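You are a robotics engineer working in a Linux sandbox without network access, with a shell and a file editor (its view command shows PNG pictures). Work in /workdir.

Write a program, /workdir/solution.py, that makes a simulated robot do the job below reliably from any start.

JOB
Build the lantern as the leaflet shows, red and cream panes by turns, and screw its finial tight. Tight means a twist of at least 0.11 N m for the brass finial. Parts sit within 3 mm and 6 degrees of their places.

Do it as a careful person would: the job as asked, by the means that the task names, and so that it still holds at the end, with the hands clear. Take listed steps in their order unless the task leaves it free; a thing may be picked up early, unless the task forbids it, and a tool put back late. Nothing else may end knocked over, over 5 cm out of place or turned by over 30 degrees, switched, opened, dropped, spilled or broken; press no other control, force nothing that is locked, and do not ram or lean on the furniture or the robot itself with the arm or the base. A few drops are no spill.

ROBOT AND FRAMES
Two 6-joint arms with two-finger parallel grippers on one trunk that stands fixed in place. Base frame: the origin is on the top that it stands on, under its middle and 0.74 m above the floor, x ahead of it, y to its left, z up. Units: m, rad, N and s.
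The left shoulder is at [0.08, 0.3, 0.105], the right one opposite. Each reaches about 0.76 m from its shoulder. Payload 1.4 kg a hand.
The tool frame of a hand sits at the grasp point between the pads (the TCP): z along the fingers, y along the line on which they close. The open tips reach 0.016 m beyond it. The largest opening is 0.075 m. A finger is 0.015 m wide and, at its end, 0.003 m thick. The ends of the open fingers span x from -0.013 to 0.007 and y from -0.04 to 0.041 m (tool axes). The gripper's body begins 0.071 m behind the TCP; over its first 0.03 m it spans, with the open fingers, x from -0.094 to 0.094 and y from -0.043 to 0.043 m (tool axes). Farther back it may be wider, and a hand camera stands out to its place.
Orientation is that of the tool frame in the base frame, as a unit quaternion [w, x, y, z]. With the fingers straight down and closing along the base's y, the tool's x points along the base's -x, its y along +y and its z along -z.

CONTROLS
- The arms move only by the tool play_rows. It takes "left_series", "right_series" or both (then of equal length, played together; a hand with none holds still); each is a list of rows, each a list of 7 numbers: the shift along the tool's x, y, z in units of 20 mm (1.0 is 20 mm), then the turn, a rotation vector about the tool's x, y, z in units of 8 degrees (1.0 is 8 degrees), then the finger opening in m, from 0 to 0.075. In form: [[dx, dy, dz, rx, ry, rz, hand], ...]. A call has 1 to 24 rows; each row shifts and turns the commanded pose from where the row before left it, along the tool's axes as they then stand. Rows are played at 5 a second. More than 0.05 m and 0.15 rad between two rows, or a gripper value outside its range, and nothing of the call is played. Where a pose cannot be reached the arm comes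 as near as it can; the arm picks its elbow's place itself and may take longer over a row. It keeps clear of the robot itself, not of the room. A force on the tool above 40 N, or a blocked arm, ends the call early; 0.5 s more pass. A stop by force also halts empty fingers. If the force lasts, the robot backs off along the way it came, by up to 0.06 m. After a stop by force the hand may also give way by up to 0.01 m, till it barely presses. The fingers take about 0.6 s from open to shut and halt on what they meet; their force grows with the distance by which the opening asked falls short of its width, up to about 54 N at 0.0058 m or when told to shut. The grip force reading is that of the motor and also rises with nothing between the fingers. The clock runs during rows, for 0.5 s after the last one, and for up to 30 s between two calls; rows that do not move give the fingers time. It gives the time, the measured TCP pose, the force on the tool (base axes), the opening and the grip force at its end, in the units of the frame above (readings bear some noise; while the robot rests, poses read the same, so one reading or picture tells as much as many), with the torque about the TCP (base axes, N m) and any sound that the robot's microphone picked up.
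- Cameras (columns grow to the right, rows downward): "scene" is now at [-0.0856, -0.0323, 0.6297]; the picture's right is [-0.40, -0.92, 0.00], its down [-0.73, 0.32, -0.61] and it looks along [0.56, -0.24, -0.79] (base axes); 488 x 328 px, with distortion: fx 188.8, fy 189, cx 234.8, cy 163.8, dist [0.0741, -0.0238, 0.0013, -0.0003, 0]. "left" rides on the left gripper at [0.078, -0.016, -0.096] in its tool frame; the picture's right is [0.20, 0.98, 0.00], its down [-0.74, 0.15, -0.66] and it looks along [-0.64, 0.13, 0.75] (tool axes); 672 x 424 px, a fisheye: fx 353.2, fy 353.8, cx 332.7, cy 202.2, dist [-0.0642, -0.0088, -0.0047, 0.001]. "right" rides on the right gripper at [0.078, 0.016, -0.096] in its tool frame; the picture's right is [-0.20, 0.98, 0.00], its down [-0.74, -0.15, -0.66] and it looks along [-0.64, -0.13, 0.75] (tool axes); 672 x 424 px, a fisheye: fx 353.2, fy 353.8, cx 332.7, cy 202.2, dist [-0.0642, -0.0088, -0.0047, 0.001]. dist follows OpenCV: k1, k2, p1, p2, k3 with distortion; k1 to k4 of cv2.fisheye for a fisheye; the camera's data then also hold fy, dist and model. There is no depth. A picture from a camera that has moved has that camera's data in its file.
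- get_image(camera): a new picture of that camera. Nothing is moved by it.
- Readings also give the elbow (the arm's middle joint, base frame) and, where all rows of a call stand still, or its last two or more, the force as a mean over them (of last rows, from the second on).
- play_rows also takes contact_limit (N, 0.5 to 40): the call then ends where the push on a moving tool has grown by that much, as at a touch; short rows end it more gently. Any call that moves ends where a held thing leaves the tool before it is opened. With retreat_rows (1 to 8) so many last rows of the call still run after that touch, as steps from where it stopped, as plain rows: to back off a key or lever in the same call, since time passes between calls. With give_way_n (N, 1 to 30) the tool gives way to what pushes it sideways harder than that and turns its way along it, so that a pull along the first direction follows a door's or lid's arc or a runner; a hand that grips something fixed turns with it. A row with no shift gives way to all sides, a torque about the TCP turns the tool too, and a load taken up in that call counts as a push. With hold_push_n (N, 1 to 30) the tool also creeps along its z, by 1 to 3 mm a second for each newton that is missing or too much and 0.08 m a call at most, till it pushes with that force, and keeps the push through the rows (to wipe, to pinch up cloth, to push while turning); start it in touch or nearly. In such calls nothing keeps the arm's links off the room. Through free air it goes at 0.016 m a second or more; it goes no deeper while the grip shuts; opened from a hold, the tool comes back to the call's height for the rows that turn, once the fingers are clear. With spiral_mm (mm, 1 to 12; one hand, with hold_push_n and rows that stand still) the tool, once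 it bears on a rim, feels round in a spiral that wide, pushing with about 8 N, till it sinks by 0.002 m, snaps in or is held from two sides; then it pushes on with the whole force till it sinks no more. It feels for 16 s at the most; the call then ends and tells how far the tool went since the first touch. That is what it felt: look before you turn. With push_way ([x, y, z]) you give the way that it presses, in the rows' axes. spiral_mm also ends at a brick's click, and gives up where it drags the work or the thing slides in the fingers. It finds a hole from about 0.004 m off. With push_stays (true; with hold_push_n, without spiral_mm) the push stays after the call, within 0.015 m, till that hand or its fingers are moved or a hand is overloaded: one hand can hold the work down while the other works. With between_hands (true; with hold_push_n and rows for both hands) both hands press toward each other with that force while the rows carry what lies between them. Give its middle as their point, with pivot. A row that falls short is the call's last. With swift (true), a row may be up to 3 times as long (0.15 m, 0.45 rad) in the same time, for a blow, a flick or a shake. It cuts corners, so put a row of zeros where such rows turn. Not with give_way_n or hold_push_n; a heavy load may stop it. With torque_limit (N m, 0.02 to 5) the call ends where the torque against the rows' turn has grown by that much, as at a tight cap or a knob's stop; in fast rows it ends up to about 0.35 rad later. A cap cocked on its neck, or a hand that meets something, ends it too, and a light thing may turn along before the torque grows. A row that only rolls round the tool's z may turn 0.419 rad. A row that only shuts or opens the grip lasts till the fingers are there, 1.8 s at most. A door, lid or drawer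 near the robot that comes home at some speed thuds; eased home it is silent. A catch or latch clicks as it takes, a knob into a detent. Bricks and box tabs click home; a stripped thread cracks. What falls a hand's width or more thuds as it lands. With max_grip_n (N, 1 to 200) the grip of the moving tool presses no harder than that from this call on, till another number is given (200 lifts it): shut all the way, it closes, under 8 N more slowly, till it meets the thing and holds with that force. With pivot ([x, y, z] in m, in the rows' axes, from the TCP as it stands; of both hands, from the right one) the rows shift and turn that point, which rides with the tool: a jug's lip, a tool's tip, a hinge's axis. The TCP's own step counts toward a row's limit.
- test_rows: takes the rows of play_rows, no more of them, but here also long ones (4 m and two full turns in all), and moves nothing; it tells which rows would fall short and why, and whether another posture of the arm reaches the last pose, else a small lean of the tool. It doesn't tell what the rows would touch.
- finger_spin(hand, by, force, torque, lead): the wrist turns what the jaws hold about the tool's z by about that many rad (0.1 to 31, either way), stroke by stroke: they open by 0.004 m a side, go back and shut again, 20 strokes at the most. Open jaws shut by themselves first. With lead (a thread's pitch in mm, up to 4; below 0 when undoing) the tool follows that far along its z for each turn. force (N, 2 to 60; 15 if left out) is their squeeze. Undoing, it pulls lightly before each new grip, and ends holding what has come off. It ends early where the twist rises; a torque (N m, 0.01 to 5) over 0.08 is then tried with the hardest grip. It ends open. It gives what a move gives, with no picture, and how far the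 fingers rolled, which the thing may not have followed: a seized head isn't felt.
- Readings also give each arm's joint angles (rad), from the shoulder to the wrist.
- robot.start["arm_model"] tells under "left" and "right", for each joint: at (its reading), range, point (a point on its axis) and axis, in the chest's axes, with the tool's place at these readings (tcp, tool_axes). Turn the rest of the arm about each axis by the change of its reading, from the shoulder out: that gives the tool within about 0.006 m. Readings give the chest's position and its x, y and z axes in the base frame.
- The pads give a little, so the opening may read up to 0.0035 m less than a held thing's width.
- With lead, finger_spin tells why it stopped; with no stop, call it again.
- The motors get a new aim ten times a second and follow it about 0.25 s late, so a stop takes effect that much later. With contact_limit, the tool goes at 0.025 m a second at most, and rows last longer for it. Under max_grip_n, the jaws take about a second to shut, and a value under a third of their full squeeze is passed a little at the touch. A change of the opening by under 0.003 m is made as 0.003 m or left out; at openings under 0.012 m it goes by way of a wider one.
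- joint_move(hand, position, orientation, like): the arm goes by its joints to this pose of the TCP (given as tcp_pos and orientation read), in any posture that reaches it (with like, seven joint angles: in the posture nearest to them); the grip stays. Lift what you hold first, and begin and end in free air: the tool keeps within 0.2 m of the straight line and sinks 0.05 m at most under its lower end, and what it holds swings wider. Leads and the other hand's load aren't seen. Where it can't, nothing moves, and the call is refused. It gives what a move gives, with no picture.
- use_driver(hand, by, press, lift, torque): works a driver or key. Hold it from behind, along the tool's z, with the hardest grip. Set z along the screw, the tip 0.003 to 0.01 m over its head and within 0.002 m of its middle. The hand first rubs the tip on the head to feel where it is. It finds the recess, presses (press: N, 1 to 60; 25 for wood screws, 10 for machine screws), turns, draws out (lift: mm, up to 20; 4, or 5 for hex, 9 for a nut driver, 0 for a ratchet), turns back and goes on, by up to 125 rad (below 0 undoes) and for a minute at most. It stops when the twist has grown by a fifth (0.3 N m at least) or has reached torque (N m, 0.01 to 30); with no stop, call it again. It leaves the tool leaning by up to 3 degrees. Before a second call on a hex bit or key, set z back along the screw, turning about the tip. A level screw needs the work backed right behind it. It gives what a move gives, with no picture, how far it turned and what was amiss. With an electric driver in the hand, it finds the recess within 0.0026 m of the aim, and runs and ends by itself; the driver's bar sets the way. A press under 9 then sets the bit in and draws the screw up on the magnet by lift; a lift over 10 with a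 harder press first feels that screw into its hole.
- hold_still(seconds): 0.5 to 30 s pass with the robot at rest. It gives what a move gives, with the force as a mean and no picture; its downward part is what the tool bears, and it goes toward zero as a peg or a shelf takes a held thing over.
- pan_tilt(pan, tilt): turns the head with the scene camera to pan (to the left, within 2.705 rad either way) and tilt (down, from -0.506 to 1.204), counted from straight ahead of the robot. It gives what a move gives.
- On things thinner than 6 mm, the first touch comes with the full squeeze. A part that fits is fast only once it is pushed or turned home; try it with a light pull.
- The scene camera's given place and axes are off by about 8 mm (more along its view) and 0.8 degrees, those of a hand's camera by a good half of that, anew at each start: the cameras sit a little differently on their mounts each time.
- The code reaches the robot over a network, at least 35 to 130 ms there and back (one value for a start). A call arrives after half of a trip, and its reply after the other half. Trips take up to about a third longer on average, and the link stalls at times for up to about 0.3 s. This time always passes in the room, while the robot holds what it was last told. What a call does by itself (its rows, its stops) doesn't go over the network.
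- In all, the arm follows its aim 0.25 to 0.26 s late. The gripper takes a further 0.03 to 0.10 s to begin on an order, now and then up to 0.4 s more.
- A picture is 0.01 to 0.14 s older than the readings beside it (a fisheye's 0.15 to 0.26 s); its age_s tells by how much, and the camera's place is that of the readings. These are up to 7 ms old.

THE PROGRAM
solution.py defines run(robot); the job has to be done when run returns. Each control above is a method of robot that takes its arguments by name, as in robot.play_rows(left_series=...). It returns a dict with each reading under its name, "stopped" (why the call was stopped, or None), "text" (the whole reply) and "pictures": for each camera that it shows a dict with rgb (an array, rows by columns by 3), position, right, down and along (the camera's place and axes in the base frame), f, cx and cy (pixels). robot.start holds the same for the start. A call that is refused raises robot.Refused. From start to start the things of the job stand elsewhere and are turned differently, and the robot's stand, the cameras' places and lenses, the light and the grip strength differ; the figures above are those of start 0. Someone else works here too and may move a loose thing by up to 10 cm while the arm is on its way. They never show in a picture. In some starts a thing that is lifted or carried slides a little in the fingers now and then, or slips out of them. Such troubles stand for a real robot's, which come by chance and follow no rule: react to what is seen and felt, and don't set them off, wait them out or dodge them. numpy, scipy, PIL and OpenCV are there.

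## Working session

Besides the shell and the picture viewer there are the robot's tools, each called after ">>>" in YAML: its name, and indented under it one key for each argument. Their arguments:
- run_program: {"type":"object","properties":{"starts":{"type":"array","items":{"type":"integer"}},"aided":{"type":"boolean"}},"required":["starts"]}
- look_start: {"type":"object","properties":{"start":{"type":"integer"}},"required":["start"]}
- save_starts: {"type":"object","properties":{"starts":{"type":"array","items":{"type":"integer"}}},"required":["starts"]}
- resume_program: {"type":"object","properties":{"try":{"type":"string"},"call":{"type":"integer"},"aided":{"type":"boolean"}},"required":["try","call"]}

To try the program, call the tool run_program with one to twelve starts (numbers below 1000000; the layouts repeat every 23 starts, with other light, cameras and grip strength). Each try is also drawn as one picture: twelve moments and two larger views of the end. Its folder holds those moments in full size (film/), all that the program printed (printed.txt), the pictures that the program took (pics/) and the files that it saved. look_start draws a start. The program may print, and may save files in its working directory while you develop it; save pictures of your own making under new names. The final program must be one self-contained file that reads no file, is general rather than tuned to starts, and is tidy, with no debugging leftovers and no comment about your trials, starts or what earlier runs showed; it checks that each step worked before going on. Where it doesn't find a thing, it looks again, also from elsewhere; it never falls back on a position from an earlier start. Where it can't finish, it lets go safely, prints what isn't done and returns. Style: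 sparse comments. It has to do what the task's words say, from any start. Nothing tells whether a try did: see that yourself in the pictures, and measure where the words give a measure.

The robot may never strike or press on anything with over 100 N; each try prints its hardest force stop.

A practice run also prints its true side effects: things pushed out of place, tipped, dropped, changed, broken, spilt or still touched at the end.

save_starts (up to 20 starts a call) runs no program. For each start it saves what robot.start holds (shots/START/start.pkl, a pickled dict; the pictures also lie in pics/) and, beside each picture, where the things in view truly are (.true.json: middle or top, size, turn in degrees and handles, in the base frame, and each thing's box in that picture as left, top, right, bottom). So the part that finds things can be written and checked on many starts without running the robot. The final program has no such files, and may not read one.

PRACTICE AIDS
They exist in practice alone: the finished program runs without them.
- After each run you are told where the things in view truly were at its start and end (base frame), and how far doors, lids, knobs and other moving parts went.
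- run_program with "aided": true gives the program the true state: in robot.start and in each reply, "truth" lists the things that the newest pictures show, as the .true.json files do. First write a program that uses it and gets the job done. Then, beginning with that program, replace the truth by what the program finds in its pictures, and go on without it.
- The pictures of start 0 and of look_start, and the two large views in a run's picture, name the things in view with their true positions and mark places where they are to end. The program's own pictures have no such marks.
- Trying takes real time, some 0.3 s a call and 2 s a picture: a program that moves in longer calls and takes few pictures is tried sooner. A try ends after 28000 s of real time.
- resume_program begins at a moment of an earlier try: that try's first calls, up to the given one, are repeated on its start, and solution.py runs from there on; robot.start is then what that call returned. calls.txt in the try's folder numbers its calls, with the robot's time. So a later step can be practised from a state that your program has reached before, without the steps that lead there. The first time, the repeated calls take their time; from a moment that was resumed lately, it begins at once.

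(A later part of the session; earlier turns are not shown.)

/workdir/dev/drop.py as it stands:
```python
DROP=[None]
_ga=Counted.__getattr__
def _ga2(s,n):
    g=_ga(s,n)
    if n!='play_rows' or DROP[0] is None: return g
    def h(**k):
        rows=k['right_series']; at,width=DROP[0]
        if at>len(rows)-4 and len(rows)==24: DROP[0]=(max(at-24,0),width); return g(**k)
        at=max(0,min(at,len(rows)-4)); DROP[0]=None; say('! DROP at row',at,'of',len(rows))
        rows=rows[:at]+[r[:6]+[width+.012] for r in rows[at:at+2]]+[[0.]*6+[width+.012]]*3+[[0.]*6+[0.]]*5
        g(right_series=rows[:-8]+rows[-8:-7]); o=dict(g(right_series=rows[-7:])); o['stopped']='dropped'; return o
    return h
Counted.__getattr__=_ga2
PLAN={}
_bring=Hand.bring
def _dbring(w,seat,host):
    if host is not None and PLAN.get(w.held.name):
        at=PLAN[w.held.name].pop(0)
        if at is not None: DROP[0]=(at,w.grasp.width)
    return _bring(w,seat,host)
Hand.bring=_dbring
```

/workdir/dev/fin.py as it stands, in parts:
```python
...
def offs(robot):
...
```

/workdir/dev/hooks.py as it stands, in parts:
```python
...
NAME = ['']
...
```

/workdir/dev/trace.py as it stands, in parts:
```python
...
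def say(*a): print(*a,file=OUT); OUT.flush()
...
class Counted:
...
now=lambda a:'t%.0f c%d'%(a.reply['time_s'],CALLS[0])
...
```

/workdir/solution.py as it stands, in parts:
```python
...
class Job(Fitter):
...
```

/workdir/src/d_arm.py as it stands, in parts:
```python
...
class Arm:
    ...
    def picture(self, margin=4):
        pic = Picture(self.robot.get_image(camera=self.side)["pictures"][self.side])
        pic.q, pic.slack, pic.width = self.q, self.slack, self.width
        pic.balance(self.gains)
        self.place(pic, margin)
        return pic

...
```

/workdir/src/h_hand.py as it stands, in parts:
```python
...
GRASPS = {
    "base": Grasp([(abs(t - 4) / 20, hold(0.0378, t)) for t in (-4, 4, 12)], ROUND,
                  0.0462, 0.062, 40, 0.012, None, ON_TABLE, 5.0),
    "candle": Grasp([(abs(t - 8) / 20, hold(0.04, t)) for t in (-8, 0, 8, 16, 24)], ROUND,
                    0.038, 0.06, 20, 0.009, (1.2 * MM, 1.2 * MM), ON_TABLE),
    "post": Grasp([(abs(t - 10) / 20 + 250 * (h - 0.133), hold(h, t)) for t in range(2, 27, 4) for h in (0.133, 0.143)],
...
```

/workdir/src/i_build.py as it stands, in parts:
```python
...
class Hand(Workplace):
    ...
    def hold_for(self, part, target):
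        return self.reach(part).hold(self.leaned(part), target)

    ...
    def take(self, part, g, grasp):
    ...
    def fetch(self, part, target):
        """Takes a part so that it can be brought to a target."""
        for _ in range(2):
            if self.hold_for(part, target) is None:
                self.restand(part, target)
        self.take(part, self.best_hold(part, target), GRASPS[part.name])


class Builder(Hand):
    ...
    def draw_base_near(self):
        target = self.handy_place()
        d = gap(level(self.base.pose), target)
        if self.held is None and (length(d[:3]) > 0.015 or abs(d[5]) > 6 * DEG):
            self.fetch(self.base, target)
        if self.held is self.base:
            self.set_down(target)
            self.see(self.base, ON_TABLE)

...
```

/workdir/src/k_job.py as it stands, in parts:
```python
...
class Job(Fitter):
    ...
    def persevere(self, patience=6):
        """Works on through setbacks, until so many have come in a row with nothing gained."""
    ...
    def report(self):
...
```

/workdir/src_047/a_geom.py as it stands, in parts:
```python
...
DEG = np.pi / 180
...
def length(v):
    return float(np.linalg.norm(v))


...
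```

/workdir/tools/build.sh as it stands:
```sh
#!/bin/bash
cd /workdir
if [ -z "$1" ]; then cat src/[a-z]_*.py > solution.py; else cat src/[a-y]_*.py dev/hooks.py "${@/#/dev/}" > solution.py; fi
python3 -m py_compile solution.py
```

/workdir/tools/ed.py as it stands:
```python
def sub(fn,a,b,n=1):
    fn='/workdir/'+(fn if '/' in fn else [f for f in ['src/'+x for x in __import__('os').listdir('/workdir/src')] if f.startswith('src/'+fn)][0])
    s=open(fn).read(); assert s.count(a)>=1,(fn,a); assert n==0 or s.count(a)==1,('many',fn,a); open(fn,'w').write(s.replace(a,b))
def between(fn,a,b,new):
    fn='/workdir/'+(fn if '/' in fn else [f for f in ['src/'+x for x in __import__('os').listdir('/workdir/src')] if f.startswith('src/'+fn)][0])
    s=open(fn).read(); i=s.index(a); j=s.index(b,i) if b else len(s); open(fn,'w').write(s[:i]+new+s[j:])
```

```bash
cd /workdir; cat src/b_*.py
```

```text
# ---------------------------------------------------------------- pictures

def ramp(x, low, high):
    return np.clip((x - low) / (high - low), 0, 1)


# Pictures are balanced to give the table this colour. Materials then go by the log of red over green,
# the log of green over blue, and the brightness.
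TABLE_COLOUR = np.array([112.0, 91.0, 68.0])
TINTS = {
    "wood": lambda u, v, b: ramp(u, 0.33, 0.47),
    "brass": lambda u, v, b: ramp(v - u, 0.25, 0.5) * ramp(b, 20, 35),
    "white": lambda u, v, b: ramp(u + v, 0.34, 0.24) * ramp(b, 45, 70),
    "red": lambda u, v, b: ramp(u - v, 0.55, 0.8),
}


class Picture:
    def __init__(self, data):
        self.rgb = np.asarray(data["rgb"], np.float32)
        self.soft = cv2.GaussianBlur(self.rgb, (0, 0), 0.6)
        u, _, v = np.linalg.svd(np.array([data["right"], data["down"], data["along"]], float).T)
        self.read = pose(data["position"], u @ v)
        self.pose = self.read
        self.f = np.array([data["f"], data.get("fy", data["f"])], float)
        self.c = np.array([data["cx"], data["cy"]], float)
        self.k = np.r_[np.asarray(data.get("dist", []), float), np.zeros(5)][:5]
        self.fisheye = data.get("model") == "fisheye"
        self.size = np.array(self.rgb.shape[1::-1])
        self.blind = np.zeros(self.rgb.shape[:2], np.uint8)
        self.tints = {}

    def balance(self, gains):
        self.rgb, self.soft, self.tints = self.rgb * np.float32(gains), self.soft * np.float32(gains), {}

    def tint(self, name):
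        """How much each pixel looks like a material, from 0 to 1."""
        if name not in self.tints:
            r, g, b = np.moveaxis(np.log(self.soft + 4), -1, 0)
            self.tints[name] = TINTS[name](r - g, g - b, self.soft.max(2)).astype(np.float32)
        return self.tints[name]

    def pixels(self, c):
        """Pixels of points given in the camera's axes."""
        k = self.k
        if self.fisheye:
            r = np.hypot(c[..., 0], c[..., 1]) + 1e-12
            t = np.minimum(np.arctan2(r, c[..., 2]), 1.35)
            s = t * t
            m = c[..., :2] * (t * (1 + s * (k[0] + s * (k[1] + s * (k[2] + s * k[3])))) / r)[..., None]
        else:
            x, y = (c[..., i] / np.maximum(c[..., 2], 1e-3) for i in (0, 1))
            s = np.minimum(x * x + y * y, 3.0)
            g = 1 + s * (k[0] + s * (k[1] + s * k[4]))
            m = np.stack([x * g + 2 * k[2] * x * y + k[3] * (s + 2 * x * x),
                          y * g + 2 * k[3] * x * y + k[2] * (s + 2 * y * y)], -1)
        return m * self.f + self.c

    def project(self, points):
        return self.pixels(apply(inv(self.pose), points))

    def rays(self, uv):
        """Unit rays through pixels, in the camera's axes."""
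        uv = np.asarray(uv, float)
        m = (uv - self.c) / self.f
        for _ in range(25):
            if self.fisheye:
                t = np.linalg.norm(m, axis=-1, keepdims=True)
                c = np.concatenate([unit(m) * np.sin(t), np.cos(t)], -1)
            else:
                c = unit(np.concatenate([m, np.ones_like(m[..., :1])], -1))
            m = m + 0.8 * (uv - self.pixels(c)) / self.f
        return c

    def project_at(self, poses, points):
        t = inv(self.pose) @ np.asarray(poses)
        return self.pixels(points @ t[:, :3, :3].transpose(0, 2, 1) + t[:, None, :3, 3])

    def on_level(self, uv, z):
        d = self.rays(uv) @ self.pose[:3, :3].T
        return self.pose[:3, 3] + d * ((z - self.pose[2, 3]) / np.minimum(d[..., 2], -1e-3))[..., None]

    def usable(self, uv, border=4):
        inside = ((uv > border) & (uv < self.size - 1 - border)).all(-1)
        if self.fisheye:
            inside &= np.linalg.norm(uv - self.c, axis=-1) < 0.49 * self.size[0]
        i = np.clip(np.rint(uv), 0, self.size - 1).astype(int)
        return inside & (self.blind[i[..., 1], i[..., 0]] == 0)

    def sample(self, uv, image=None):
        image = self.soft if image is None else image
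        m = np.ascontiguousarray(uv, np.float32).reshape(-1, 2)
        count = len(m)
        m = np.vstack([m, np.zeros((-count % 512 + 512, 2), np.float32)]).reshape(-1, 512, 2)
        out = cv2.remap(image, m, None, cv2.INTER_LINEAR, borderMode=cv2.BORDER_REPLICATE)
        return out.reshape((-1,) + image.shape[2:])[:count].reshape(uv.shape[:-1] + image.shape[2:])


# ---------------------------------------------------------------- models and their fit

# Colour steps across an edge, seen from its inner side to its outer side.
BRIGHTER = np.array([0.33, 0.33, 0.33])
GREENER = np.array([0.0, 1.0, 0.0])
BLUER = np.array([-0.5, 0.0, 1.3])
REDDER = np.array([1.5, -1.0, -0.5])
TO_BRASS = np.array([-0.1, 1.2, -0.6])
ANY = np.zeros(3)
OUTER, HEAD, SILK = 1, 2, 3


def marks_of(points, along, outward, step, tag):
    """Rows of point, direction, outer side, colour step and tag."""
    n = len(points)
    return np.hstack([np.broadcast_to(a, (n, 3)) for a in (points, along, outward, step)] + [np.full((n, 1), tag)])


def spaced(a, b, count):
    a, b = np.asarray(a, float), np.asarray(b, float)
    return a + (b - a) * (np.arange(count)[:, None] + 0.5) / count


class Model:
    """Edges to look for, convex solids that hide them, balls (x, y, z, radius) for its bulk, and points of a tint."""

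    def __init__(self, tint="wood"):
        self.marks = np.zeros((0, 13))
        self.contours = []
        self.solids = []
        self.balls = np.zeros((0, 4))
        self.tint, self.tinted = tint, np.zeros((0, 3))

    def line(self, a, b, outward, step, count, tag=0):
        self.marks = np.vstack([self.marks, marks_of(spaced(a, b, count), unit(np.subtract(b, a)), outward, step, tag)])

    def circle(self, centre, r, step, count, tag=0, outward=None):
        a = np.arange(count) * 2 * np.pi / count
        out = np.c_[np.cos(a), np.sin(a), 0 * a]
        rows = marks_of(np.asarray(centre) + r * out, np.cross(Z, out), out if outward is None else outward, step, tag)
        self.marks = np.vstack([self.marks, rows])

    def round(self, r0, z0, r1, z1, step, count, tag=0):
        """The outline of a cone or cylinder about the z axis."""
        r, z = spaced((r0, z0), (r1, z1), count).T
        slope = (r1 - r0) / (z1 - z0)

        def contour(eye):
            c = (r + slope * (eye[2] - z)) / max(length(eye[:2]), 1e-6)
            ok = np.tile(np.abs(c) < 0.95, 2)
            a = heading(eye) + np.outer([-1, 1], np.arccos(c.clip(-1, 1))).ravel()
            out = np.c_[np.cos(a), np.sin(a), 0 * a]
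            points = out * np.tile(r, 2)[:, None] + np.outer(np.tile(z, 2), Z)
            return marks_of(points, unit(Z + slope * out), out, step, tag)[ok]

        self.contours.append(contour)

    def rim(self, r, z, below, above, step, count, tag=0):
        """A round edge between faces with (r, z) normals, which counts where just one of them is seen."""
        a = np.arange(count) * 2 * np.pi / count
        out = np.c_[np.cos(a), np.sin(a), 0 * a]
        points, faces = out * r + z * Z, [out * n[0] + Z * n[1] for n in (below, above)]
        rows = marks_of(points, np.cross(Z, out), sum(faces), step, tag)
        self.contours.append(lambda eye: rows[np.prod([((eye - points) * n).sum(1) for n in faces], 0) < 0])

    def lathe(self, profile, step, spacing):
        """A solid turned about the z axis, from (r, z) points in mm that go up its side."""
        p = np.array([(0, profile[0][1])] + profile + [(0, profile[-1][1])]) * MM
        normals = unit(np.diff(p, axis=0)[:, ::-1] * [1, -1])
        for (r0, z0), (r1, z1), below, above in zip(p[1:], p[2:], normals, normals[1:]):
            if below[0] * above[1] - below[1] * above[0] > 0:
                self.rim(r0, z0, below, above, step, 4 + int(r0 / 0.0004), OUTER)
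            if z1 > z0:
                self.round(r0, z0, r1, z1, step, 1 + int((z1 - z0) / spacing), OUTER)
                self.prism((0, 0), r0, z0, r1, z1, 16 if max(r0, r1) > 0.005 else 8)

    def rod(self, a, b, r, step, count, tag=0):
        points, along = np.tile(spaced(a, b, count), (2, 1)), unit(np.subtract(b, a))
        sides = np.repeat([-1.0, 1.0], count)[:, None]

        def contour(eye):
            out = unit(np.cross(along, eye - points)) * sides
            return marks_of(points + r * out, along, out, step, tag)

        self.contours.append(contour)

    def crease(self, a, b, face, other, step, count, tag=0):
        """An edge between two faces, which counts where just one of them is seen."""
        rows = marks_of(spaced(a, b, count), unit(np.subtract(b, a)), np.add(face, other), step, tag)
        self.contours.append(lambda eye: rows[:count * int(np.dot(face, eye - a) * np.dot(other, eye - a) < 0)])

    def prism(self, centre, r0, z0, r1, z1, sides=12):
        a = (np.arange(sides) + 0.5) * 2 * np.pi / sides
        c = np.cos(np.pi / sides)

        def walls(r, slope):
            n = np.c_[np.cos(a), np.sin(a), np.full(sides, -slope)]
            return np.c_[n, n[:, :2] @ np.asarray(centre)[:2] + r * c - slope * z0] / np.hypot(1, slope)

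        slope = (r1 - r0) / (z1 - z0) * c
        bounds = [walls(max(r0, r1), 0.0)] * int(abs(slope) > 1)
        self.solids.append(np.vstack([walls(r0, slope), *bounds, [0, 0, 1, z1], [0, 0, -1, -z0]]))

    def box(self, low, high, t=np.eye(4)):
        self.solids.append(box_solid(low, high, t))

    def include(self, other, t):
        def contour(eye):
            m = other.seen_from(apply(inv(t), eye))
            return np.hstack([apply(t, m[:, :3]), m[:, 3:6] @ t[:3, :3].T, m[:, 6:9] @ t[:3, :3].T, m[:, 9:]])

        self.contours.append(contour)
        self.solids += [moved_solid(s, t) for s in other.solids]
        return self

    @property
    def middle(self):
        return Z * (self.tinted[:, 2].min() + self.tinted[:, 2].max()) / 2

    def seen_from(self, eye):
        return np.vstack([self.marks] + [contour(eye) for contour in self.contours])


def strung(a, b, count, radius=0.0):
    t = np.linspace(0, 1, count)[:, None]
    return np.c_[np.asarray(a) * (1 - t) + np.asarray(b) * t, np.full(count, radius)]


def moved_balls(balls, t):
    return np.c_[apply(t, balls[:, :3]), balls[:, 3]]


def box_solid(low, high, t=np.eye(4)):
    return moved_solid(np.c_[np.vstack([np.eye(3), -np.eye(3)]), np.r_[high, -np.asarray(low)]], t)


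def moved_solid(planes, t):
    n = planes[:, :3] @ t[:3, :3].T
    return np.c_[n, planes[:, 3] + n @ t[:3, 3]]


def hidden(points, eye, solids, grow=-0.0003):
    out = np.zeros(len(points), bool)
    d = eye - points
    for s in solids:
        k = d @ s[:, :3].T
        k[np.abs(k) < 1e-12] = 1e-12
        t = (s[:, 3] + grow - points @ s[:, :3].T) / k
        out |= np.where(k < 0, t, 0).max(1).clip(0) < np.where(k > 0, t, 1).min(1).clip(None, 1)
    return out


def find_edges(pic, uv, normal, step, reach):
    """For each mark the offset along its normal of the best colour step, and its strength."""
    s = np.arange(-reach - 1.5, reach + 1.51, 0.5)
    along = normal[:, ::-1] * [1, -1]
    grid = (uv[:, None, None] + normal[:, None, None] * s[None, :, None, None]
            + along[:, None, None] * np.array([-1.2, 0, 1.2])[None, None, :, None])
    v = pic.sample(grid).mean(2)
    rise = v[:, 4:] - v[:, :-4]
    signed = np.abs(step).sum(1) > 0
    g = np.where(signed[:, None], (rise * step[:, None]).sum(2), np.linalg.norm(rise, axis=2) * 0.6)
    s = s[2:-2]
    peak = np.zeros_like(g, bool)
    peak[:, 1:-1] = (g[:, 1:-1] >= g[:, :-2]) & (g[:, 1:-1] > g[:, 2:])
    strength = g / (6 + 0.1 * v[:, 2:-2].mean(2))
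    merit = np.where(peak, np.tanh(np.maximum(strength, 0) / 2.5) * np.exp(-0.5 * (s / (0.9 * reach)) ** 2), 0)
    k = merit.argmax(1).clip(1, len(s) - 2)
    i = np.arange(len(uv))
    a, b, c = g[i, k - 1], g[i, k], g[i, k + 1]
    fine = np.clip(0.5 * (a - c) / np.minimum(a - 2 * b + c, -1e-6), -0.5, 0.5)
    return s[k] + 0.5 * fine, np.where(merit[i, k] > 0, strength[i, k], 0)


# A model's pose in the base frame, what the edges tell about it (own axes), the share of marks met and their number.
Fit = collections.namedtuple("Fit", "pose info match seen")


def outline(pic, model, t, others=()):
    """The marks of a model that a picture should show."""
    to_cam = inv(pic.pose) @ t
    eye = inv(to_cam)[:3, 3]
    marks = model.seen_from(eye)
    marks = marks[pic.usable(pic.pixels(apply(to_cam, marks[:, :3])))]
    marks = marks[~hidden(marks[:, :3], eye, model.solids)]
    beside = marks[:, :3] + 0.0004 * unit(marks[:, 6:9])
    behind = beside + 0.004 * unit(beside - eye)
    if OUTER in marks[:, 12]:
        marks = marks[(marks[:, 12] != OUTER) | ~hidden(behind, 2 * beside - eye, model.solids, 0.0)]
    if len(others) and len(marks):
        marks = marks[~hidden(apply(t, marks[:, :3]), pic.pose[:3, 3], others, 0.0015)]
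    return marks


def edge_rows(pic, marks, t, reach):
    to_cam = inv(pic.pose) @ t
    r = to_cam[:3, :3]
    c = apply(to_cam, marks[:, :3])
    uv = pic.pixels(c)
    slope = np.stack([(pic.pixels(c + 1e-5 * r[:, i]) - uv) / 1e-5 for i in range(3)], -1)
    normal = unit(np.einsum("nij,nj->ni", slope, marks[:, 3:6]))[:, ::-1] * [1, -1]
    side = np.einsum("ni,nij,nj->n", normal, slope, marks[:, 6:9])
    normal = normal * np.where(side < 0, -1, 1)[:, None]
    offset, strength = find_edges(pic, uv, normal, marks[:, 9:12], reach)
    g = np.einsum("ni,nij->nj", normal, slope)
    return np.hstack([g, np.cross(marks[:, :3], g)]), offset, strength


def fit(pics, model, guess, spread, reaches=(4, 3, 2, 2, 1.5), others=(), start=None):
    """Fits a model to the edges in pictures; spread is the guess's 6 x 6 covariance or deviations."""
    pics = pics if isinstance(pics, (list, tuple)) else [pics]
    spread = np.asarray(spread, float)
    prior = np.linalg.inv(spread if spread.ndim == 2 else np.diag(spread ** 2 + 1e-14))
    t = guess if start is None else start
    for n, reach in enumerate(reaches):
        if n % 2 == 0:
            marks = [outline(p, model, t, others) for p in pics]
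        rows = [edge_rows(p, m, t, reach) for p, m in zip(pics, marks) if len(m)]
        if not rows:
            return Fit(t, np.zeros((6, 6)), 0.0, 0)
        jac, offset, strength = (np.concatenate(a) for a in zip(*rows))
        trust = np.clip((strength - 0.35) / 1.2, 0, 1) / 0.6 ** 2
        d = np.zeros(6)
        for scale in np.geomspace(reach, max(0.5, 0.25 * reach), 5):
            w = trust / (1 + ((offset - jac @ d) / scale) ** 2) ** 2
            info = jac.T @ (jac * w[:, None])
            d = np.linalg.solve(info + prior, jac.T @ (w * offset) + prior @ gap(t, guess))
        t = nudged(t, d)
    hits = (np.abs(offset - jac @ d) < 0.8) & (strength > 0.6)
    return Fit(t, info, float(hits.mean()), len(hits))


def sweep(pic, model, poses, blur=2.0, others=(), around=None, tag=None):
    """How well the model's edges, or those with a tag, meet the picture's at each of many nearby poses."""
    around = poses[len(poses) // 2] if around is None else around
    marks = outline(pic, model, around, others)
    marks = marks if tag is None else marks[marks[:, 12] == tag]
    if len(marks) < 8:
        return np.zeros(len(poses))
    marks = marks[::max(1, len(marks) // 160)]
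    image = cv2.GaussianBlur(pic.rgb, (0, 0), blur * 0.6)
    to_cam = inv(pic.pose)
    base = apply(to_cam @ around, marks[:, :3])
    r = (to_cam @ around)[:3, :3]
    uv = pic.pixels(base)
    normal = unit(pic.pixels(base + 1e-5 * marks[:, 3:6] @ r.T) - uv)[:, ::-1] * [1, -1]
    side = ((pic.pixels(base + 1e-5 * marks[:, 6:9] @ r.T) - uv) * normal).sum(1)
    normal = normal * np.where(side < 0, -blur, blur)[:, None] * 0.75
    uv = pic.project_at(poses, marks[:, :3])
    a, b = pic.sample(uv - normal, image), pic.sample(uv + normal, image)
    signed = np.abs(marks[:, 9:12]).sum(1) > 0
    g = np.where(signed, ((b - a) * marks[:, 9:12]).sum(2), 0.4 * np.linalg.norm(b - a, axis=2))
    return (np.tanh(g / (12 + 0.1 * (a + b).mean(2))) * pic.usable(uv)).mean(1)


def spread_at(frame, deviations, t):
    """The root of the covariance of pose t, where it is uncertain along and about another frame's axes."""
    r, p = (inv(t) @ frame)[:3, :3], (inv(t) @ frame)[:3, 3]
    return np.block([[r, skew(p) @ r], [0 * r, r]]) * deviations


def narrow_down(score, guess, frame, deviations, count):
    """The best poses round a guess, by deviations along and about a frame's axes, searched coarsely at first."""
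    rng, in_frame, best, kept = np.random.default_rng(0), inv(frame) @ guess, guess, np.zeros((1, 6))
    for blur, noise in ((9, 1.2), (7, 0.5), (5, 0.25), (3.5, 0.12), (2.5, 0.06)):
        tries = np.vstack([kept, kept[np.arange(count) % len(kept)] + noise * rng.normal(size=(count, 6))])
        moves = np.tile(np.eye(4), (len(tries), 1, 1))
        moves[:, :3, 3] = (tries * deviations)[:, :3]
        moves[:, :3, :3] = Rotation.from_rotvec((tries * deviations)[:, 3:]).as_matrix()
        poses = frame @ moves @ in_frame
        order = np.argsort(0.002 * (tries ** 2).sum(1) - score(poses, blur, best))[:40]
        kept, best = tries[order], poses[order[0]]
    return poses[order]


def hunt(pic, model, guess, frame, deviations, others=(), count=2500):
    """Fits a model that may be far from its guess."""
    poses = narrow_down(lambda poses, blur, best: sweep(pic, model, poses, blur, others, best),
                        guess, frame, deviations, count)
    root = spread_at(frame, deviations, poses[0])
    fits = [fit(pic, model, t, root @ root.T / 9, (6, 5, 4, 3, 2, 2, 1.5), others) for t in poses[:30:10]]
    return max(fits, key=lambda f: f.match)
```

```bash
cd /workdir; python3 - <<'E'
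import sys; sys.path.insert(0,'tools')
from ed import *
sub('i_',"""        if self.held is None and (length(d[:3]) > 0.015 or abs(d[5]) > 6 * DEG):
            self.fetch(self.base, target)""",
"""        if self.held is None and (length(d[:3]) > 0.015 or abs(d[5]) > 6 * DEG):
            g = self.hold_for(self.base, target)
            if g is not None:
                self.take(self.base, g, GRASPS["base"])""")
E
sleep 560; cat /tmp/sw1.txt /tmp/sw2.txt
```

```text
2 S 3 [-5.5  4.9  3.1] ok ['MAKESHIFT finial w25', 'stroke spare -0.006 clear 0.0111'] base r 0.27 b 22 166s
3 S 5 [-1.5 -1.2 -0.6] ok ['MAKESHIFT finial w25'] base r 0.27 b 22 159s
4 S 7 [ 1.8 -4.4 -0. ] ok [] base r 0.27 b 18 156s
5 S 8 [-0.7  1.1  3.1] ok [] base r 0.27 b 18 147s
6 S 11 [-0.4  2.7  3.7] ok ['MAKESHIFT finial w25'] base r 0.27 b -6 175s
7 S 14 [-0.7 -2.4 -1.2] ok [] base r 0.27 b 24 179s
8 S 15 [-3.7 -0.9 -5.5] ok ['MAKESHIFT finial w25'] base r 0.27 b -16 192s
15 S 3 [-1.4  1.4  2.2] ok [] base r 0.27 b 22 158s
16 S 5 [ 2.8  4.9 -1. ] ok [] base r 0.27 b 24 171s
17 S 7 [-3.4 -5.1  0.1] ok [] base r 0.27 b 16 170s
```

```bash
cd /workdir; cat > dev/p21.py <<'E'
def probe(robot):
    robot=Counted(robot); w=Job(robot); NAME[0]='survey'
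    y=[t for t in robot.start['truth'] if t['name']=='lantern base'][0]['centre'][1]
    if abs(y+.203)<.01: PLAN.update(pane=[None,5,None,None,4])
    else: PLAN.update(pane=[6,None,None,None,None,None,9])
    class Enough(BaseException): pass
    _sp=w.straighten_panes
    def sp(): _sp(); raise Enough()
    w.straighten_panes=sp
    try:
        w.persevere(4); w.report(); say(offs(robot))
    except Enough: say(offs(robot))
    except Exception as e:
        print('ERROR',NAME[0],repr(e)); say(traceback.format_exc()); say(offs(robot)); w.arm.picture()
    print(now(w.arm))
E
tools/build.sh trace.py fin.py drop.py p21.py; cat /tmp/sw1.txt /tmp/sw2.txt | tail -n +1; grep -h '"lantern base"' -A4 shots/73/pics/000_scene.true.json shots/48/pics/000_scene.true.json 2>/dev/null | head -20; ls shots
```

```text
2 S 3 [-5.5  4.9  3.1] ok ['MAKESHIFT finial w25', 'stroke spare -0.006 clear 0.0111'] base r 0.27 b 22 166s
3 S 5 [-1.5 -1.2 -0.6] ok ['MAKESHIFT finial w25'] base r 0.27 b 22 159s
4 S 7 [ 1.8 -4.4 -0. ] ok [] base r 0.27 b 18 156s
5 S 8 [-0.7  1.1  3.1] ok [] base r 0.27 b 18 147s
6 S 11 [-0.4  2.7  3.7] ok ['MAKESHIFT finial w25'] base r 0.27 b -6 175s
7 S 14 [-0.7 -2.4 -1.2] ok [] base r 0.27 b 24 179s
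8 S 15 [-3.7 -0.9 -5.5] ok ['MAKESHIFT finial w25'] base r 0.27 b -16 192s
15 S 3 [-1.4  1.4  2.2] ok [] base r 0.27 b 22 158s
16 S 5 [ 2.8  4.9 -1. ] ok [] base r 0.27 b 24 171s
17 S 7 [-3.4 -5.1  0.1] ok [] base r 0.27 b 16 170s
{"time_s": 0.0, "things": [{"name": "lantern base", "centre": [0.397, -0.191, 0.016], "size": [0.184, 0.159, 0.031], "yaw": -82.0, "tilt": 0, "foot_top_z": [0.0, 0.031], "box": [212, 145, 259, 189]}, {"name": "electric candle", "centre": [0.177, -0.232, 0.033], "size": [0.038, 0.038, 0.066], "yaw": 150.0, "tilt": 0, "foot_top_z": [0.0, 0.066], "box": [266, 205, 281, 225]}, {"name": "lantern post", "centre": [0.207, 0.069, 0.075], "size": [0.013, 0.013, 0.146], "yaw": -90.0, "tilt": 0, "foot_top_z": [0.002, 0.148], "box": [152, 217, 170, 243]}, {"name": "red silk pane", "centre": [0.227, -0.382, 0.069], "size": [0.052, 0.005, 0.132], "yaw": -90.0, "tilt": 0, "foot_top_z": [0.003, 0.135], "box": [302, 162, 330, 192]}, {"name": "lantern post", "centre": [0.207, 0.023, 0.075], "size": [0.013, 0.013, 0.146], "yaw": -90.0, "tilt": 0, "foot_top_z": [0.002, 0.148], "box": [173, 211, 187, 237]}, {"name": "cream silk pane", "centre": [0.362, -0.382, 0.069], "size": [0.052, 0.005, 0.132], "yaw": -90.0, "tilt": 0, "foot_top_z": [0.003, 0.135], "box": [283, 131, 305, 161]}, {"name": "lantern post", "centre": [0.207, -0.023, 0.075], "size": [0.013, 0.013, 0.146], "yaw": -90.0, "tilt": 0, "foot_top_z": [0.002, 0.148], "box": [192, 205, 203, 232]}, {"name": "red silk pane", "centre": [0.272, -0.382, 0.069], "size": [0.052, 0.005, 0.132], "yaw": -90.0, "tilt": 0, "foot_top_z": [0.003, 0.135], "box": [296, 151, 321, 181]}, {"name": "lantern post", "centre": [0.253, 0.069, 0.075], "size": [0.013, 0.013, 0.146], "yaw": -90.0, "tilt": 0, "foot_top_z": [0.002, 0.148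], "box": [150, 200, 167, 228]}, {"name": "cream silk pane", "centre": [0.407, -0.382, 0.069], "size": [0.052, 0.005, 0.132], "yaw": -90.0, "tilt": 0, "foot_top_z": [0.003, 0.135], "box": [277, 122, 298, 151]}, {"name": "lantern post", "centre": [0.253, 0.023, 0.075], "size": [0.013, 0.013, 0.146], "yaw": -90.0, "tilt": 0, "foot_top_z": [0.002, 0.148], "box": [170, 195, 184, 222]}, {"name": "red silk pane", "centre": [0.317, -0.382, 0.069], "size": [0.052, 0.005, 0.132], "yaw": -90.0, "tilt": 0, "foot_top_z": [0.003, 0.135], "box": [289, 141, 313, 170]}, {"name": "lantern post", "centre": [0.253, -0.023, 0.075], "size": [0.013, 0.013, 0.146], "yaw": -90.0, "tilt": 0, "foot_top_z": [0.002, 0.148], "box": [188, 189, 197, 207]}, {"name": "cream silk pane", "centre": [0.452, -0.382, 0.069], "size": [0.052, 0.005, 0.132], "yaw": -90.0, "tilt": 0, "foot_top_z": [0.003, 0.135], "box": [272, 113, 292, 143]}, {"name": "lantern roof", "centre": [0.409, 0.035, 0.034], "size": [0.184, 0.159, 0.068], "yaw": -171.0, "tilt": 0, "foot_top_z": [0.0, 0.068], "box": [140, 160, 197, 202]}, {"name": "brass finial", "centre": [0.366, -0.474, 0.012], "size": [0.026, 0.026, 0.041], "yaw": -16.0, "tilt": 90, "foot_top_z": [-0.005, 0.029], "box": [309, 149, 318, 154]}]}
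--
{"time_s": 0.0, "things": [{"name": "lantern base", "centre": [0.409, -0.203, 0.016], "size": [0.184, 0.159, 0.031], "yaw": 83.0, "tilt": 0, "foot_top_z": [0.0, 0.031], "box": [199, 123, 241, 159]}, {"name": "electric candle", "centre": [0.261, -0.203, 0.033], "size": [0.038, 0.038, 0.066], "yaw": -155.0, "tilt": 0, "foot_top_z": [0.0, 0.066], "box": [231, 157, 241, 172]}, {"name": "lantern post", "centre": [0.207, 0.069, 0.075], "size": [0.013, 0.013, 0.146], "yaw": -90.0, "tilt": 0, "foot_top_z": [0.002, 0.148], "box": [153, 191, 171, 211]}, {"name": "red silk pane", "centre": [0.227, -0.382, 0.069], "size": [0.052, 0.005, 0.132], "yaw": -90.0, "tilt": 0, "foot_top_z": [0.003, 0.135], "box": [274, 144, 280, 159]}, {"name": "lantern post", "centre": [0.207, 0.023, 0.075], "size": [0.013, 0.013, 0.146], "yaw": -90.0, "tilt": 0, "foot_top_z": [0.002, 0.148], "box": [170, 184, 184, 205]}, {"name": "cream silk pane", "centre": [0.362, -0.382, 0.069], "size": [0.052, 0.005, 0.132], "yaw": -90.0, "tilt": 0, "foot_top_z": [0.003, 0.135], "box": [257, 109, 273, 135]}, {"name": "lantern post", "centre": [0.207, -0.023, 0.075], "size": [0.013, 0.013, 0.146], "yaw": -90.0, "tilt": 0, "foot_top_z": [0.002, 0.148], "box": [185, 178, 197, 200]}, {"name": "red silk pane", "centre": [0.272, -0.382, 0.069], "size": [0.052, 0.005, 0.132], "yaw": -90.0, "tilt": 0, "foot_top_z": [0.003, 0.135], "box": [269, 127, 279, 150]}, {"name": "lantern post", "centre": [0.253, 0.069, 0.075], "size": [0.013, 0.013, 0.146], "yaw": -90.0, "tilt": 0, "foot_top_z": [0.002, 0.148], "box": [149, 178, 167, 199]}, {"name": "cream silk pane", "centre": [0.407, -0.382, 0.069], "size": [0.052, 0.005, 0.132], "yaw": -90.0, "tilt": 0, "foot_top_z": [0.003, 0.135], "box": [253, 101, 267, 128]}, {"name": "lantern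 post", "centre": [0.253, 0.023, 0.075], "size": [0.013, 0.013, 0.146], "yaw": -90.0, "tilt": 0, "foot_top_z": [0.002, 0.148], "box": [166, 172, 180, 193]}, {"name": "red silk pane", "centre": [0.317, -0.382, 0.069], "size": [0.052, 0.005, 0.132], "yaw": -90.0, "tilt": 0, "foot_top_z": [0.003, 0.135], "box": [263, 118, 278, 143]}, {"name": "lantern post", "centre": [0.253, -0.023, 0.075], "size": [0.013, 0.013, 0.146], "yaw": -90.0, "tilt": 0, "foot_top_z": [0.002, 0.148], "box": [181, 165, 190, 180]}, {"name": "cream silk pane", "centre": [0.452, -0.382, 0.069], "size": [0.052, 0.005, 0.132], "yaw": -90.0, "tilt": 0, "foot_top_z": [0.003, 0.135], "box": [248, 95, 262, 121]}, {"name": "lantern roof", "centre": [0.399, 0.027, 0.034], "size": [0.184, 0.159, 0.068], "yaw": -99.0, "tilt": 0, "foot_top_z": [0.0, 0.068], "box": [141, 143, 190, 182]}, {"name": "model leg", "centre": [0.367, 0.348, 0.033], "size": [0.018, 0.018, 0.061], "yaw": -90.0, "tilt": 0, "foot_top_z": [0.002, 0.063], "box": [56, 197, 72, 208]}]}
0
106
107
108
11
115
14
15
16
17
2
24
27
3
46
48
49
5
50
51
53
54
61
7
71
72
73
74
76
77
8
84
93
94
95
96
97
99
```

>>> run_program:
  starts: [48,73]
  aided: true

```text
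start 48: the program ran to its end; ended at 710 s after 468 calls; force stops 0; side effects: ln pane2 on the floor; picture: runs/050_start48/film.png
truly, at the start (base frame, m): lantern base middle [0.409, -0.203, 0.016], turned 83.0 degrees; electric candle middle [0.261, -0.203, 0.033], turned -155.0 degrees; lantern post middle [0.207, 0.069, 0.075], turned -90.0 degrees; red silk pane middle [0.227, -0.382, 0.069], turned -90.0 degrees; lantern post middle [0.207, 0.023, 0.075], turned -90.0 degrees; cream silk pane middle [0.362, -0.382, 0.069], turned -90.0 degrees; lantern post middle [0.207, -0.023, 0.075], turned -90.0 degrees; red silk pane middle [0.272, -0.382, 0.069], turned -90.0 degrees; lantern post middle [0.253, 0.069, 0.075], turned -90.0 degrees; cream silk pane middle [0.407, -0.382, 0.069], turned -90.0 degrees; lantern post middle [0.253, 0.023, 0.075], turned -90.0 degrees; red silk pane middle [0.317, -0.382, 0.069], turned -90.0 degrees; lantern post middle [0.253, -0.023, 0.075], turned -90.0 degrees; cream silk pane middle [0.452, -0.382, 0.069], turned -90.0 degrees; lantern roof middle [0.399, 0.027, 0.034], turned -99.0 degrees; model leg middle [0.367, 0.348, 0.033], turned -90.0 degrees
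truly, at the end (base frame, m): lantern base middle [0.299, -0.217, 0.016], turned 81.0 degrees; electric candle middle [0.299, -0.217, 0.051], turned -179.0 degrees; lantern post middle [0.243, -0.171, 0.092], turned -144.0 degrees; red silk pane middle [0.339, -0.167, 0.084], turned -39.0 degrees; lantern post middle [0.31, -0.146, 0.092], turned -114.0 degrees; cream silk pane middle [0.362, -0.382, 0.069], turned -90.0 degrees; lantern post middle [0.366, -0.191, 0.092], turned -128.0 degrees; lantern post middle [0.232, -0.243, 0.092], turned -129.0 degrees; cream silk pane middle [0.407, -0.382, 0.069], turned -90.0 degrees; lantern post middle [0.288, -0.288, 0.092], turned -144.0 degrees; red silk pane middle [0.317, -0.382, 0.069], turned -90.0 degrees; lantern post middle [0.355, -0.262, 0.092], turned -144.0 degrees; cream silk pane middle [0.452, -0.382, 0.069], turned -90.0 degrees; lantern roof middle [0.399, 0.027, 0.034], turned -99.0 degrees; brass finial middle [0.412, -0.493, 0.012], turned -87.0 degrees; model leg middle [0.223, 0.348, 0.033], turned -90.0 degrees
Setback: the pane is not where it was.
Setback: the pane is not where it was.
Setback: the pane is not where it was.
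Setback: the pane is not where it was.
Not done: 1 x roof not fitted, 1 x finial not fitted, 5 x pane not fitted, finial not tight.
t693 c468

start 73: the program ran to its end; ended at 666 s after 415 calls; force stops 0; side effects: ln pane0 on the floor; picture: runs/050_start73/film.png
truly, at the start (base frame, m): lantern base middle [0.397, -0.191, 0.016], turned -82.0 degrees; electric candle middle [0.177, -0.232, 0.033], turned 150.0 degrees; lantern post middle [0.207, 0.069, 0.075], turned -90.0 degrees; red silk pane middle [0.227, -0.382, 0.069], turned -90.0 degrees; lantern post middle [0.207, 0.023, 0.075], turned -90.0 degrees; cream silk pane middle [0.362, -0.382, 0.069], turned -90.0 degrees; lantern post middle [0.207, -0.023, 0.075], turned -90.0 degrees; red silk pane middle [0.272, -0.382, 0.069], turned -90.0 degrees; lantern post middle [0.253, 0.069, 0.075], turned -90.0 degrees; cream silk pane middle [0.407, -0.382, 0.069], turned -90.0 degrees; lantern post middle [0.253, 0.023, 0.075], turned -90.0 degrees; red silk pane middle [0.317, -0.382, 0.069], turned -90.0 degrees; lantern post middle [0.253, -0.023, 0.075], turned -90.0 degrees; cream silk pane middle [0.452, -0.382, 0.069], turned -90.0 degrees; lantern roof middle [0.409, 0.035, 0.034], turned -171.0 degrees; brass finial middle [0.366, -0.474, 0.012], turned -16.0 degrees
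truly, at the end (base frame, m): lantern base middle [0.304, -0.217, 0.016], turned -101.0 degrees; electric candle middle [0.304, -0.217, 0.051], turned 153.0 degrees; lantern post middle [0.25, -0.17, 0.092], turned -147.0 degrees; lantern post middle [0.318, -0.147, 0.092], turned -116.0 degrees; cream silk pane middle [0.362, -0.382, 0.069], turned -90.0 degrees; lantern post middle [0.372, -0.195, 0.092], turned -132.0 degrees; red silk pane middle [0.272, -0.382, 0.069], turned -90.0 degrees; lantern post middle [0.236, -0.241, 0.092], turned -131.0 degrees; cream silk pane middle [0.407, -0.382, 0.069], turned -90.0 degrees; lantern post middle [0.29, -0.288, 0.092], turned -147.0 degrees; red silk pane middle [0.317, -0.382, 0.069], turned -90.0 degrees; lantern post middle [0.358, -0.265, 0.092], turned -147.0 degrees; cream silk pane middle [0.452, -0.382, 0.069], turned -90.0 degrees; lantern roof middle [0.409, 0.035, 0.034], turned -171.0 degrees; brass finial middle [0.366, -0.474, 0.012], turned -16.0 degrees; model leg middle [0.223, 0.348, 0.033], turned -90.0 degrees
Setback: the pane is not where it was.
Setback: the pane is not where it was.
Setback: the pane is not where it was.
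Setback: the pane is not where it was.
Not done: 1 x roof not fitted, 1 x finial not fitted, 6 x pane not fitted, finial not tight.
t647 c415
```

```bash
cd /workdir; cat /tmp/sw1.txt /tmp/sw2.txt; for s in 48 73; do echo == $s; grep -n "DROP" -B8 -A14 runs/050_start$s/trace.txt | cut -c1-220; done
```

```text
2 S 3 [-5.5  4.9  3.1] ok ['MAKESHIFT finial w25', 'stroke spare -0.006 clear 0.0111'] base r 0.27 b 22 166s
3 S 5 [-1.5 -1.2 -0.6] ok ['MAKESHIFT finial w25'] base r 0.27 b 22 159s
4 S 7 [ 1.8 -4.4 -0. ] ok [] base r 0.27 b 18 156s
5 S 8 [-0.7  1.1  3.1] ok [] base r 0.27 b 18 147s
6 S 11 [-0.4  2.7  3.7] ok ['MAKESHIFT finial w25'] base r 0.27 b -6 175s
7 S 14 [-0.7 -2.4 -1.2] ok [] base r 0.27 b 24 179s
8 S 15 [-3.7 -0.9 -5.5] ok ['MAKESHIFT finial w25'] base r 0.27 b -16 192s
9 S 16 [ 1.8  3.1 -1.2] ok [] base r 0.27 b 16 139s
10 S 17 [ 0.7 -0.7  0.3] FAIL the left hand can't get at the roof built 15 [] base r 0.27 b 38 175s
11 S 24 [-1.4 -0.8 -1.4] ok [] base r 0.27 b 22 192s
12 S 27 [2.  2.  4.4] ok ['MAKESHIFT finial w25'] base r 0.27 b 18 200s
13 S 0 [2.6 0.2 3.6] ok [] base r 0.27 b 22 191s
15 S 3 [-1.4  1.4  2.2] ok [] base r 0.27 b 22 158s
16 S 5 [ 2.8  4.9 -1. ] ok [] base r 0.27 b 24 171s
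17 S 7 [-3.4 -5.1  0.1] ok [] base r 0.27 b 16 170s
18 S 8 [ 1.8 -3.   5.4] ok [] base r 0.27 b 18 120s
19 S 11 [ 1.1 -1.7  1.8] ok [] base r 0.27 b -6 214s
20 S 14 [ 0.9  1.1 -1.3] ok [] base r 0.27 b 26 166s
21 S 15 [ 4.6 -0.1 -2.2] ok ['MAKESHIFT finial w25'] base r 0.27 b -16 184s
22 S 16 [-1.7  3.9 -4.3] ok ['MAKESHIFT finial w25'] base r 0.27 b 16 183s
== 48
119-  lower [-0.   1.6  0.3] -> [-0.1  0.9  0.8] False F 3.1 t486 c358
120-  lantern 69 [-0.3  0.6  0.3  0.1  0.1  0. ] 0.73/557 true-est [-13.3  -8.9   0.3]
121-  DONE  true-est [-11.9  -7.9   0.2] tilt 1/0.0
122-TAKE pane [ 288.5 -374.7] tilt 15 h 0.114 w 5 lean 0 t499 c364
123-  rack 70 [-0.2 -0.3  0.3 -0.1 -0.   0. ] 0.83/371
124-  rack 71 [-0.2 -0.2 -0.1 -0.  -0.  -0.1] 0.79/379
125-  taken  0.0042 55.1
126- PUT t521 c375
127:! DROP at row 5 of 24
128-   [put pane 527.6] heard: thud, thud
129-  DONE the pane is not where it was no truth
130-! Lost('the pane is not where it was') t530 c379 < work:2615 build_frame:2419 fill:2357 install:2341 put:2242 _dbring:2858 bring:2185 travel:1620 check_grip:1627
131-* regain t530 c379
132-  locate base  [ 2.6  0.6  0.9  0.3 -0.1  0.1] None true-est [-15.5 -10.4  -0.6] tilt 0/0.4
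133-  locate roof  [ 0.2  0.6  0.2  0.1 -0.1 -0.1] None true-est [-9.3 -8.9 -0.2] tilt 0/0.2
134-  locate finial  [ 0.1 -1.2 -2.2 -0.1 -0.1  0. ] None no truth
135-  scour pane 72 84
136-   refine 13 [ 320.  -368.3  239.8] -> [ 338.4 -370.6   67.4] lean 0.3 0.36
137-  locate pane the pane is not where it was [0. 0. 0. 0. 0. 0.] None no truth
138-! Lost('the pane is not where it was') t571 c408 < regain:2608 locate:1787 scour:1777
139-* regain t571 c408
140-  locate base  [-3.6 -1.3 -0.5 -0.4  0.1  0.2] None true-est [-12.6  -8.   -0.1] tilt 0/0.1
141-  locate roof  [ 0.5  0.7  0.6  0.  -0.  -0.1] None true-est [-9.5 -9.7 -0.8] tilt 0/0.2
== 73
107-  lower [-0.  -0.8 -0.3] -> [-0.2 -0.6 -0.3] False F 4.9 t438 c310
108-  lantern 64 [ 0.7  0.3  0.6  0.  -0.2  0.1] 0.72/780 true-est [-13.5   0.3  -1. ]
109-  DONE  true-est [-12.9  -1.1  -0.8] tilt 0/0.2
110-TAKE pane [ 241.  -380.7] tilt 15 h 0.114 w 5 lean 0 t444 c315
111-  rack 65 [-0.  -0.6  0.4 -0.1 -0.1  0.2] 0.79/421
112-  rack 66 [-0.8 -1.4 -0.2 -0.1  0.1 -0.3] 0.76/358
113-  taken  0.004 51.5
114- PUT t466 c323
115:! DROP at row 6 of 24
116-   [put pane 473.0] heard: thud
117-  DONE the pane is not where it was no truth
118-! Lost('the pane is not where it was') t475 c327 < work:2615 build_frame:2419 fill:2357 install:2341 put:2242 _dbring:2858 bring:2185 travel:1620 check_grip:1627
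119-* regain t475 c327
120-  locate base  [ 0.1 -0.6 -0.2 -0.  -0.  -0.1] None true-est [-13.7   0.9  -0.8] tilt 0/0.2
121-  locate roof  [-0.8 -0.9  0.1  0.  -0.   0.1] None true-est [-14.3   1.4  -0.1] tilt 0/0.0
122-  locate finial  [ 0.2 -1.4  1.   0.1 -0.1  0. ] None true-est [-11.7   1.4   0.1] tilt 90/89.8
123-  scour pane 67 79
124-  locate pane the pane is not where it was [0. 0. 0. 0. 0. 0.] None no truth
125-! Lost('the pane is not where it was') t520 c356 < regain:2608 locate:1787 scour:1777
126-* regain t520 c356
127-  locate base  [-1.1 -0.4 -0.4  0.1  0.2  0.2] None true-est [-12.8   1.6  -0.5] tilt 0/0.1
128-  locate roof  [0.3 0.8 0.4 0.  0.1 0.1] None true-est [-14.6   0.6  -0.4] tilt 0/0.0
129-  locate finial  [ 1.4  1.4 -2.2 -0.1 -0.   0. ] None true-est [-13.7  -0.4   1.5] tilt 90/89.8
```

View /workdir/runs/050_start73/film.png

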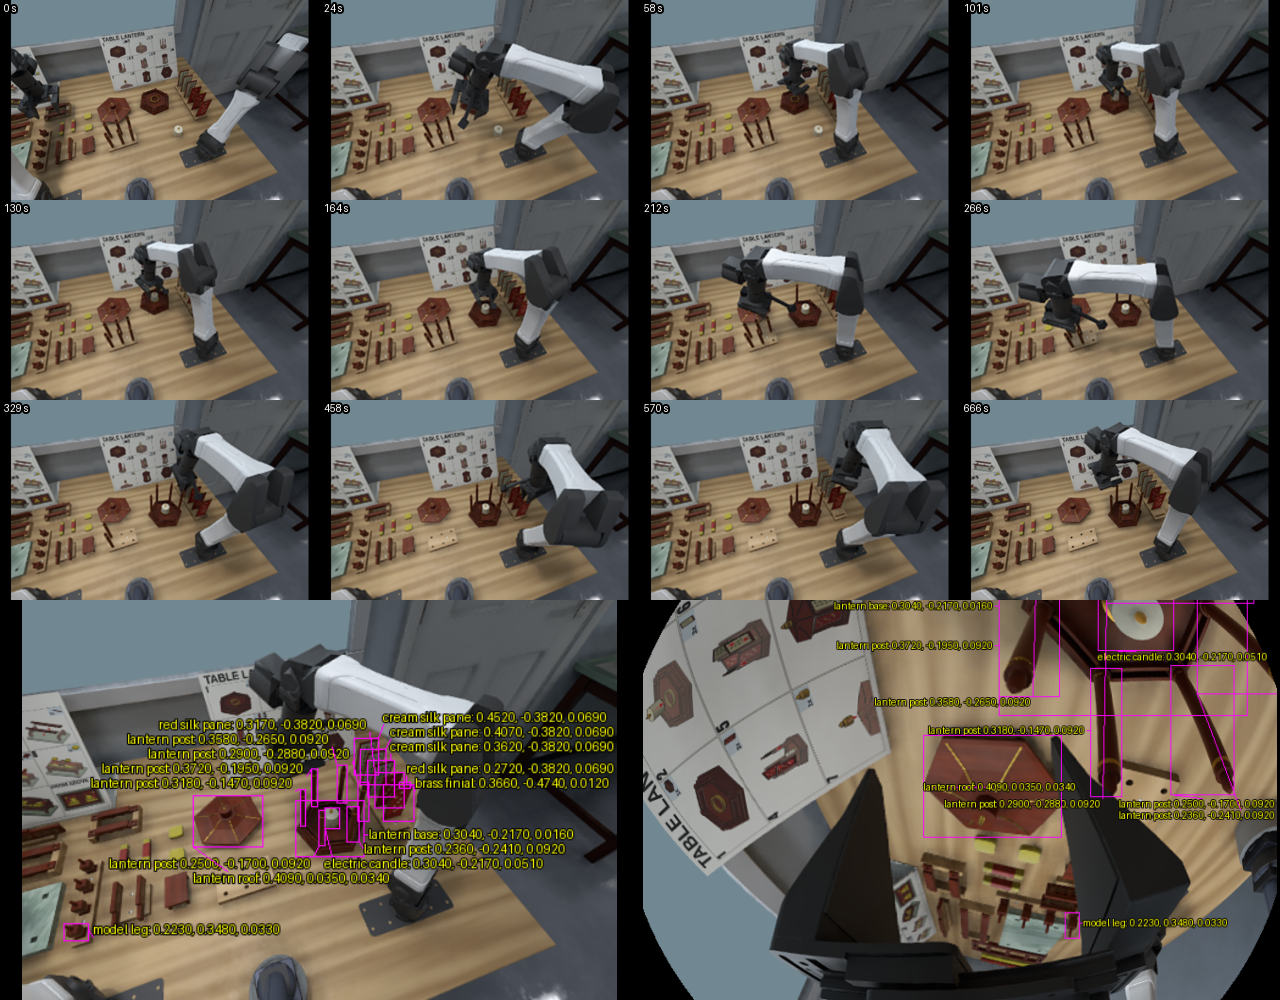

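```bash
cd /workdir; for d in runs/0[2-5]*; do f=$d/trace.txt; [ -f $f ] || continue; n=$(grep -c "left the tool\|thud\|slipped" $f); m=$(grep -c "DROP" $f); [ $n -gt 0 ] && echo "$d n=$n drops=$m" && [ $m -eq 0 ] && grep -n -B3 -A1 "left the tool\|thud\|slipped" $f | cut -c1-200 | head -14; done 2>/dev/null | head -120
```

```text
runs/026_start0 n=2 drops=0
40-17 roof 0.66 [  0.3  -1.6   0.9   0.1   0.1 -12.6] gap 0.66 0.53 [([0.325, -0.198, 0.234], -84.0, 0), ([0.325, -0.198, 0.188], -111.0, 0)]
41-   end [-0.8  1.5  1.5] lean 0.4 yaw -43.9 lag [ 0.1  0.8 -0.6  0.7  1.1  1.5] F [-0.3 -1.1 -2.1] T [-0.04  0.03  0.12] 0.0239 t1336 c896 
42-18 roof 0.66 [  0.4  -2.8   0.9   0.1   0.2 -15. ] gap 0.69 0.56 [([0.326, -0.198, 0.233], -179.0, 0), ([0.326, -0.198, 0.188], -113.0, 0)]
43:   end [-3.2  1.9  2.2] lean 0.3 yaw 47.2 lag [0. 0. 0. 0. 0. 0.] F [ 2.4 -0.9  0.6] T [ 0.1  -0.05  0.06] 0.0239 t1350 c904 stopped in row 4 (right hand): the held thing left the tool; the command
44-19 roof 0.66 [-0.4 -0.7 -0.1  0.1  0.2 -0.9] gap 0.82 0.63 [([0.324, -0.198, 0.233], -168.0, 0), ([0.324, -0.198, 0.187], -99.0, 0)]
45:   end [-1.6  0.7  4.2] lean 1.0 yaw 16.8 lag [0. 0. 0. 0. 0. 0.] F [ 0.7 -0.5  0.9] T [0.   0.01 0.04] 0.0252 t1372 c913 stopped in row 16 (right hand): the held thing left the tool; the commanded
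46-base [0.324, -0.198] -158.0 | po5 [ 0 -5  0] 4 | po4 [-2 -5  0] 5 | pa4 [-3  0  0] 4 | po0 [ 2 -7  0] 6 | pa1 [-4 -2  0] 4 | po1 [ 1 -8  0] 7 | pa0 [-4 -1  0] 4 | po2 [-1 -8  0] 8 | pa5 [ 0 -1  0] 
runs/040_start17 n=1 drops=0
158-  see 90 [ 0.2 -1.2 -0.2 -0.1 -0.1 -0.2] 0.84/82 true-est [0.8 0.4 0.4] tilt 2/2.2
159-  taken  0.0041 51.0
160- PUT t751 c612
161:   [put pane 761.1] stopped in row 6 (right hand): the held thing left the tool; the commanded pose is now the measured one
162-  DONE the hand was stopped on its way no truth
runs/044_start34 n=2 drops=2
runs/050_start48 n=1 drops=1
runs/050_start73 n=1 drops=1
```

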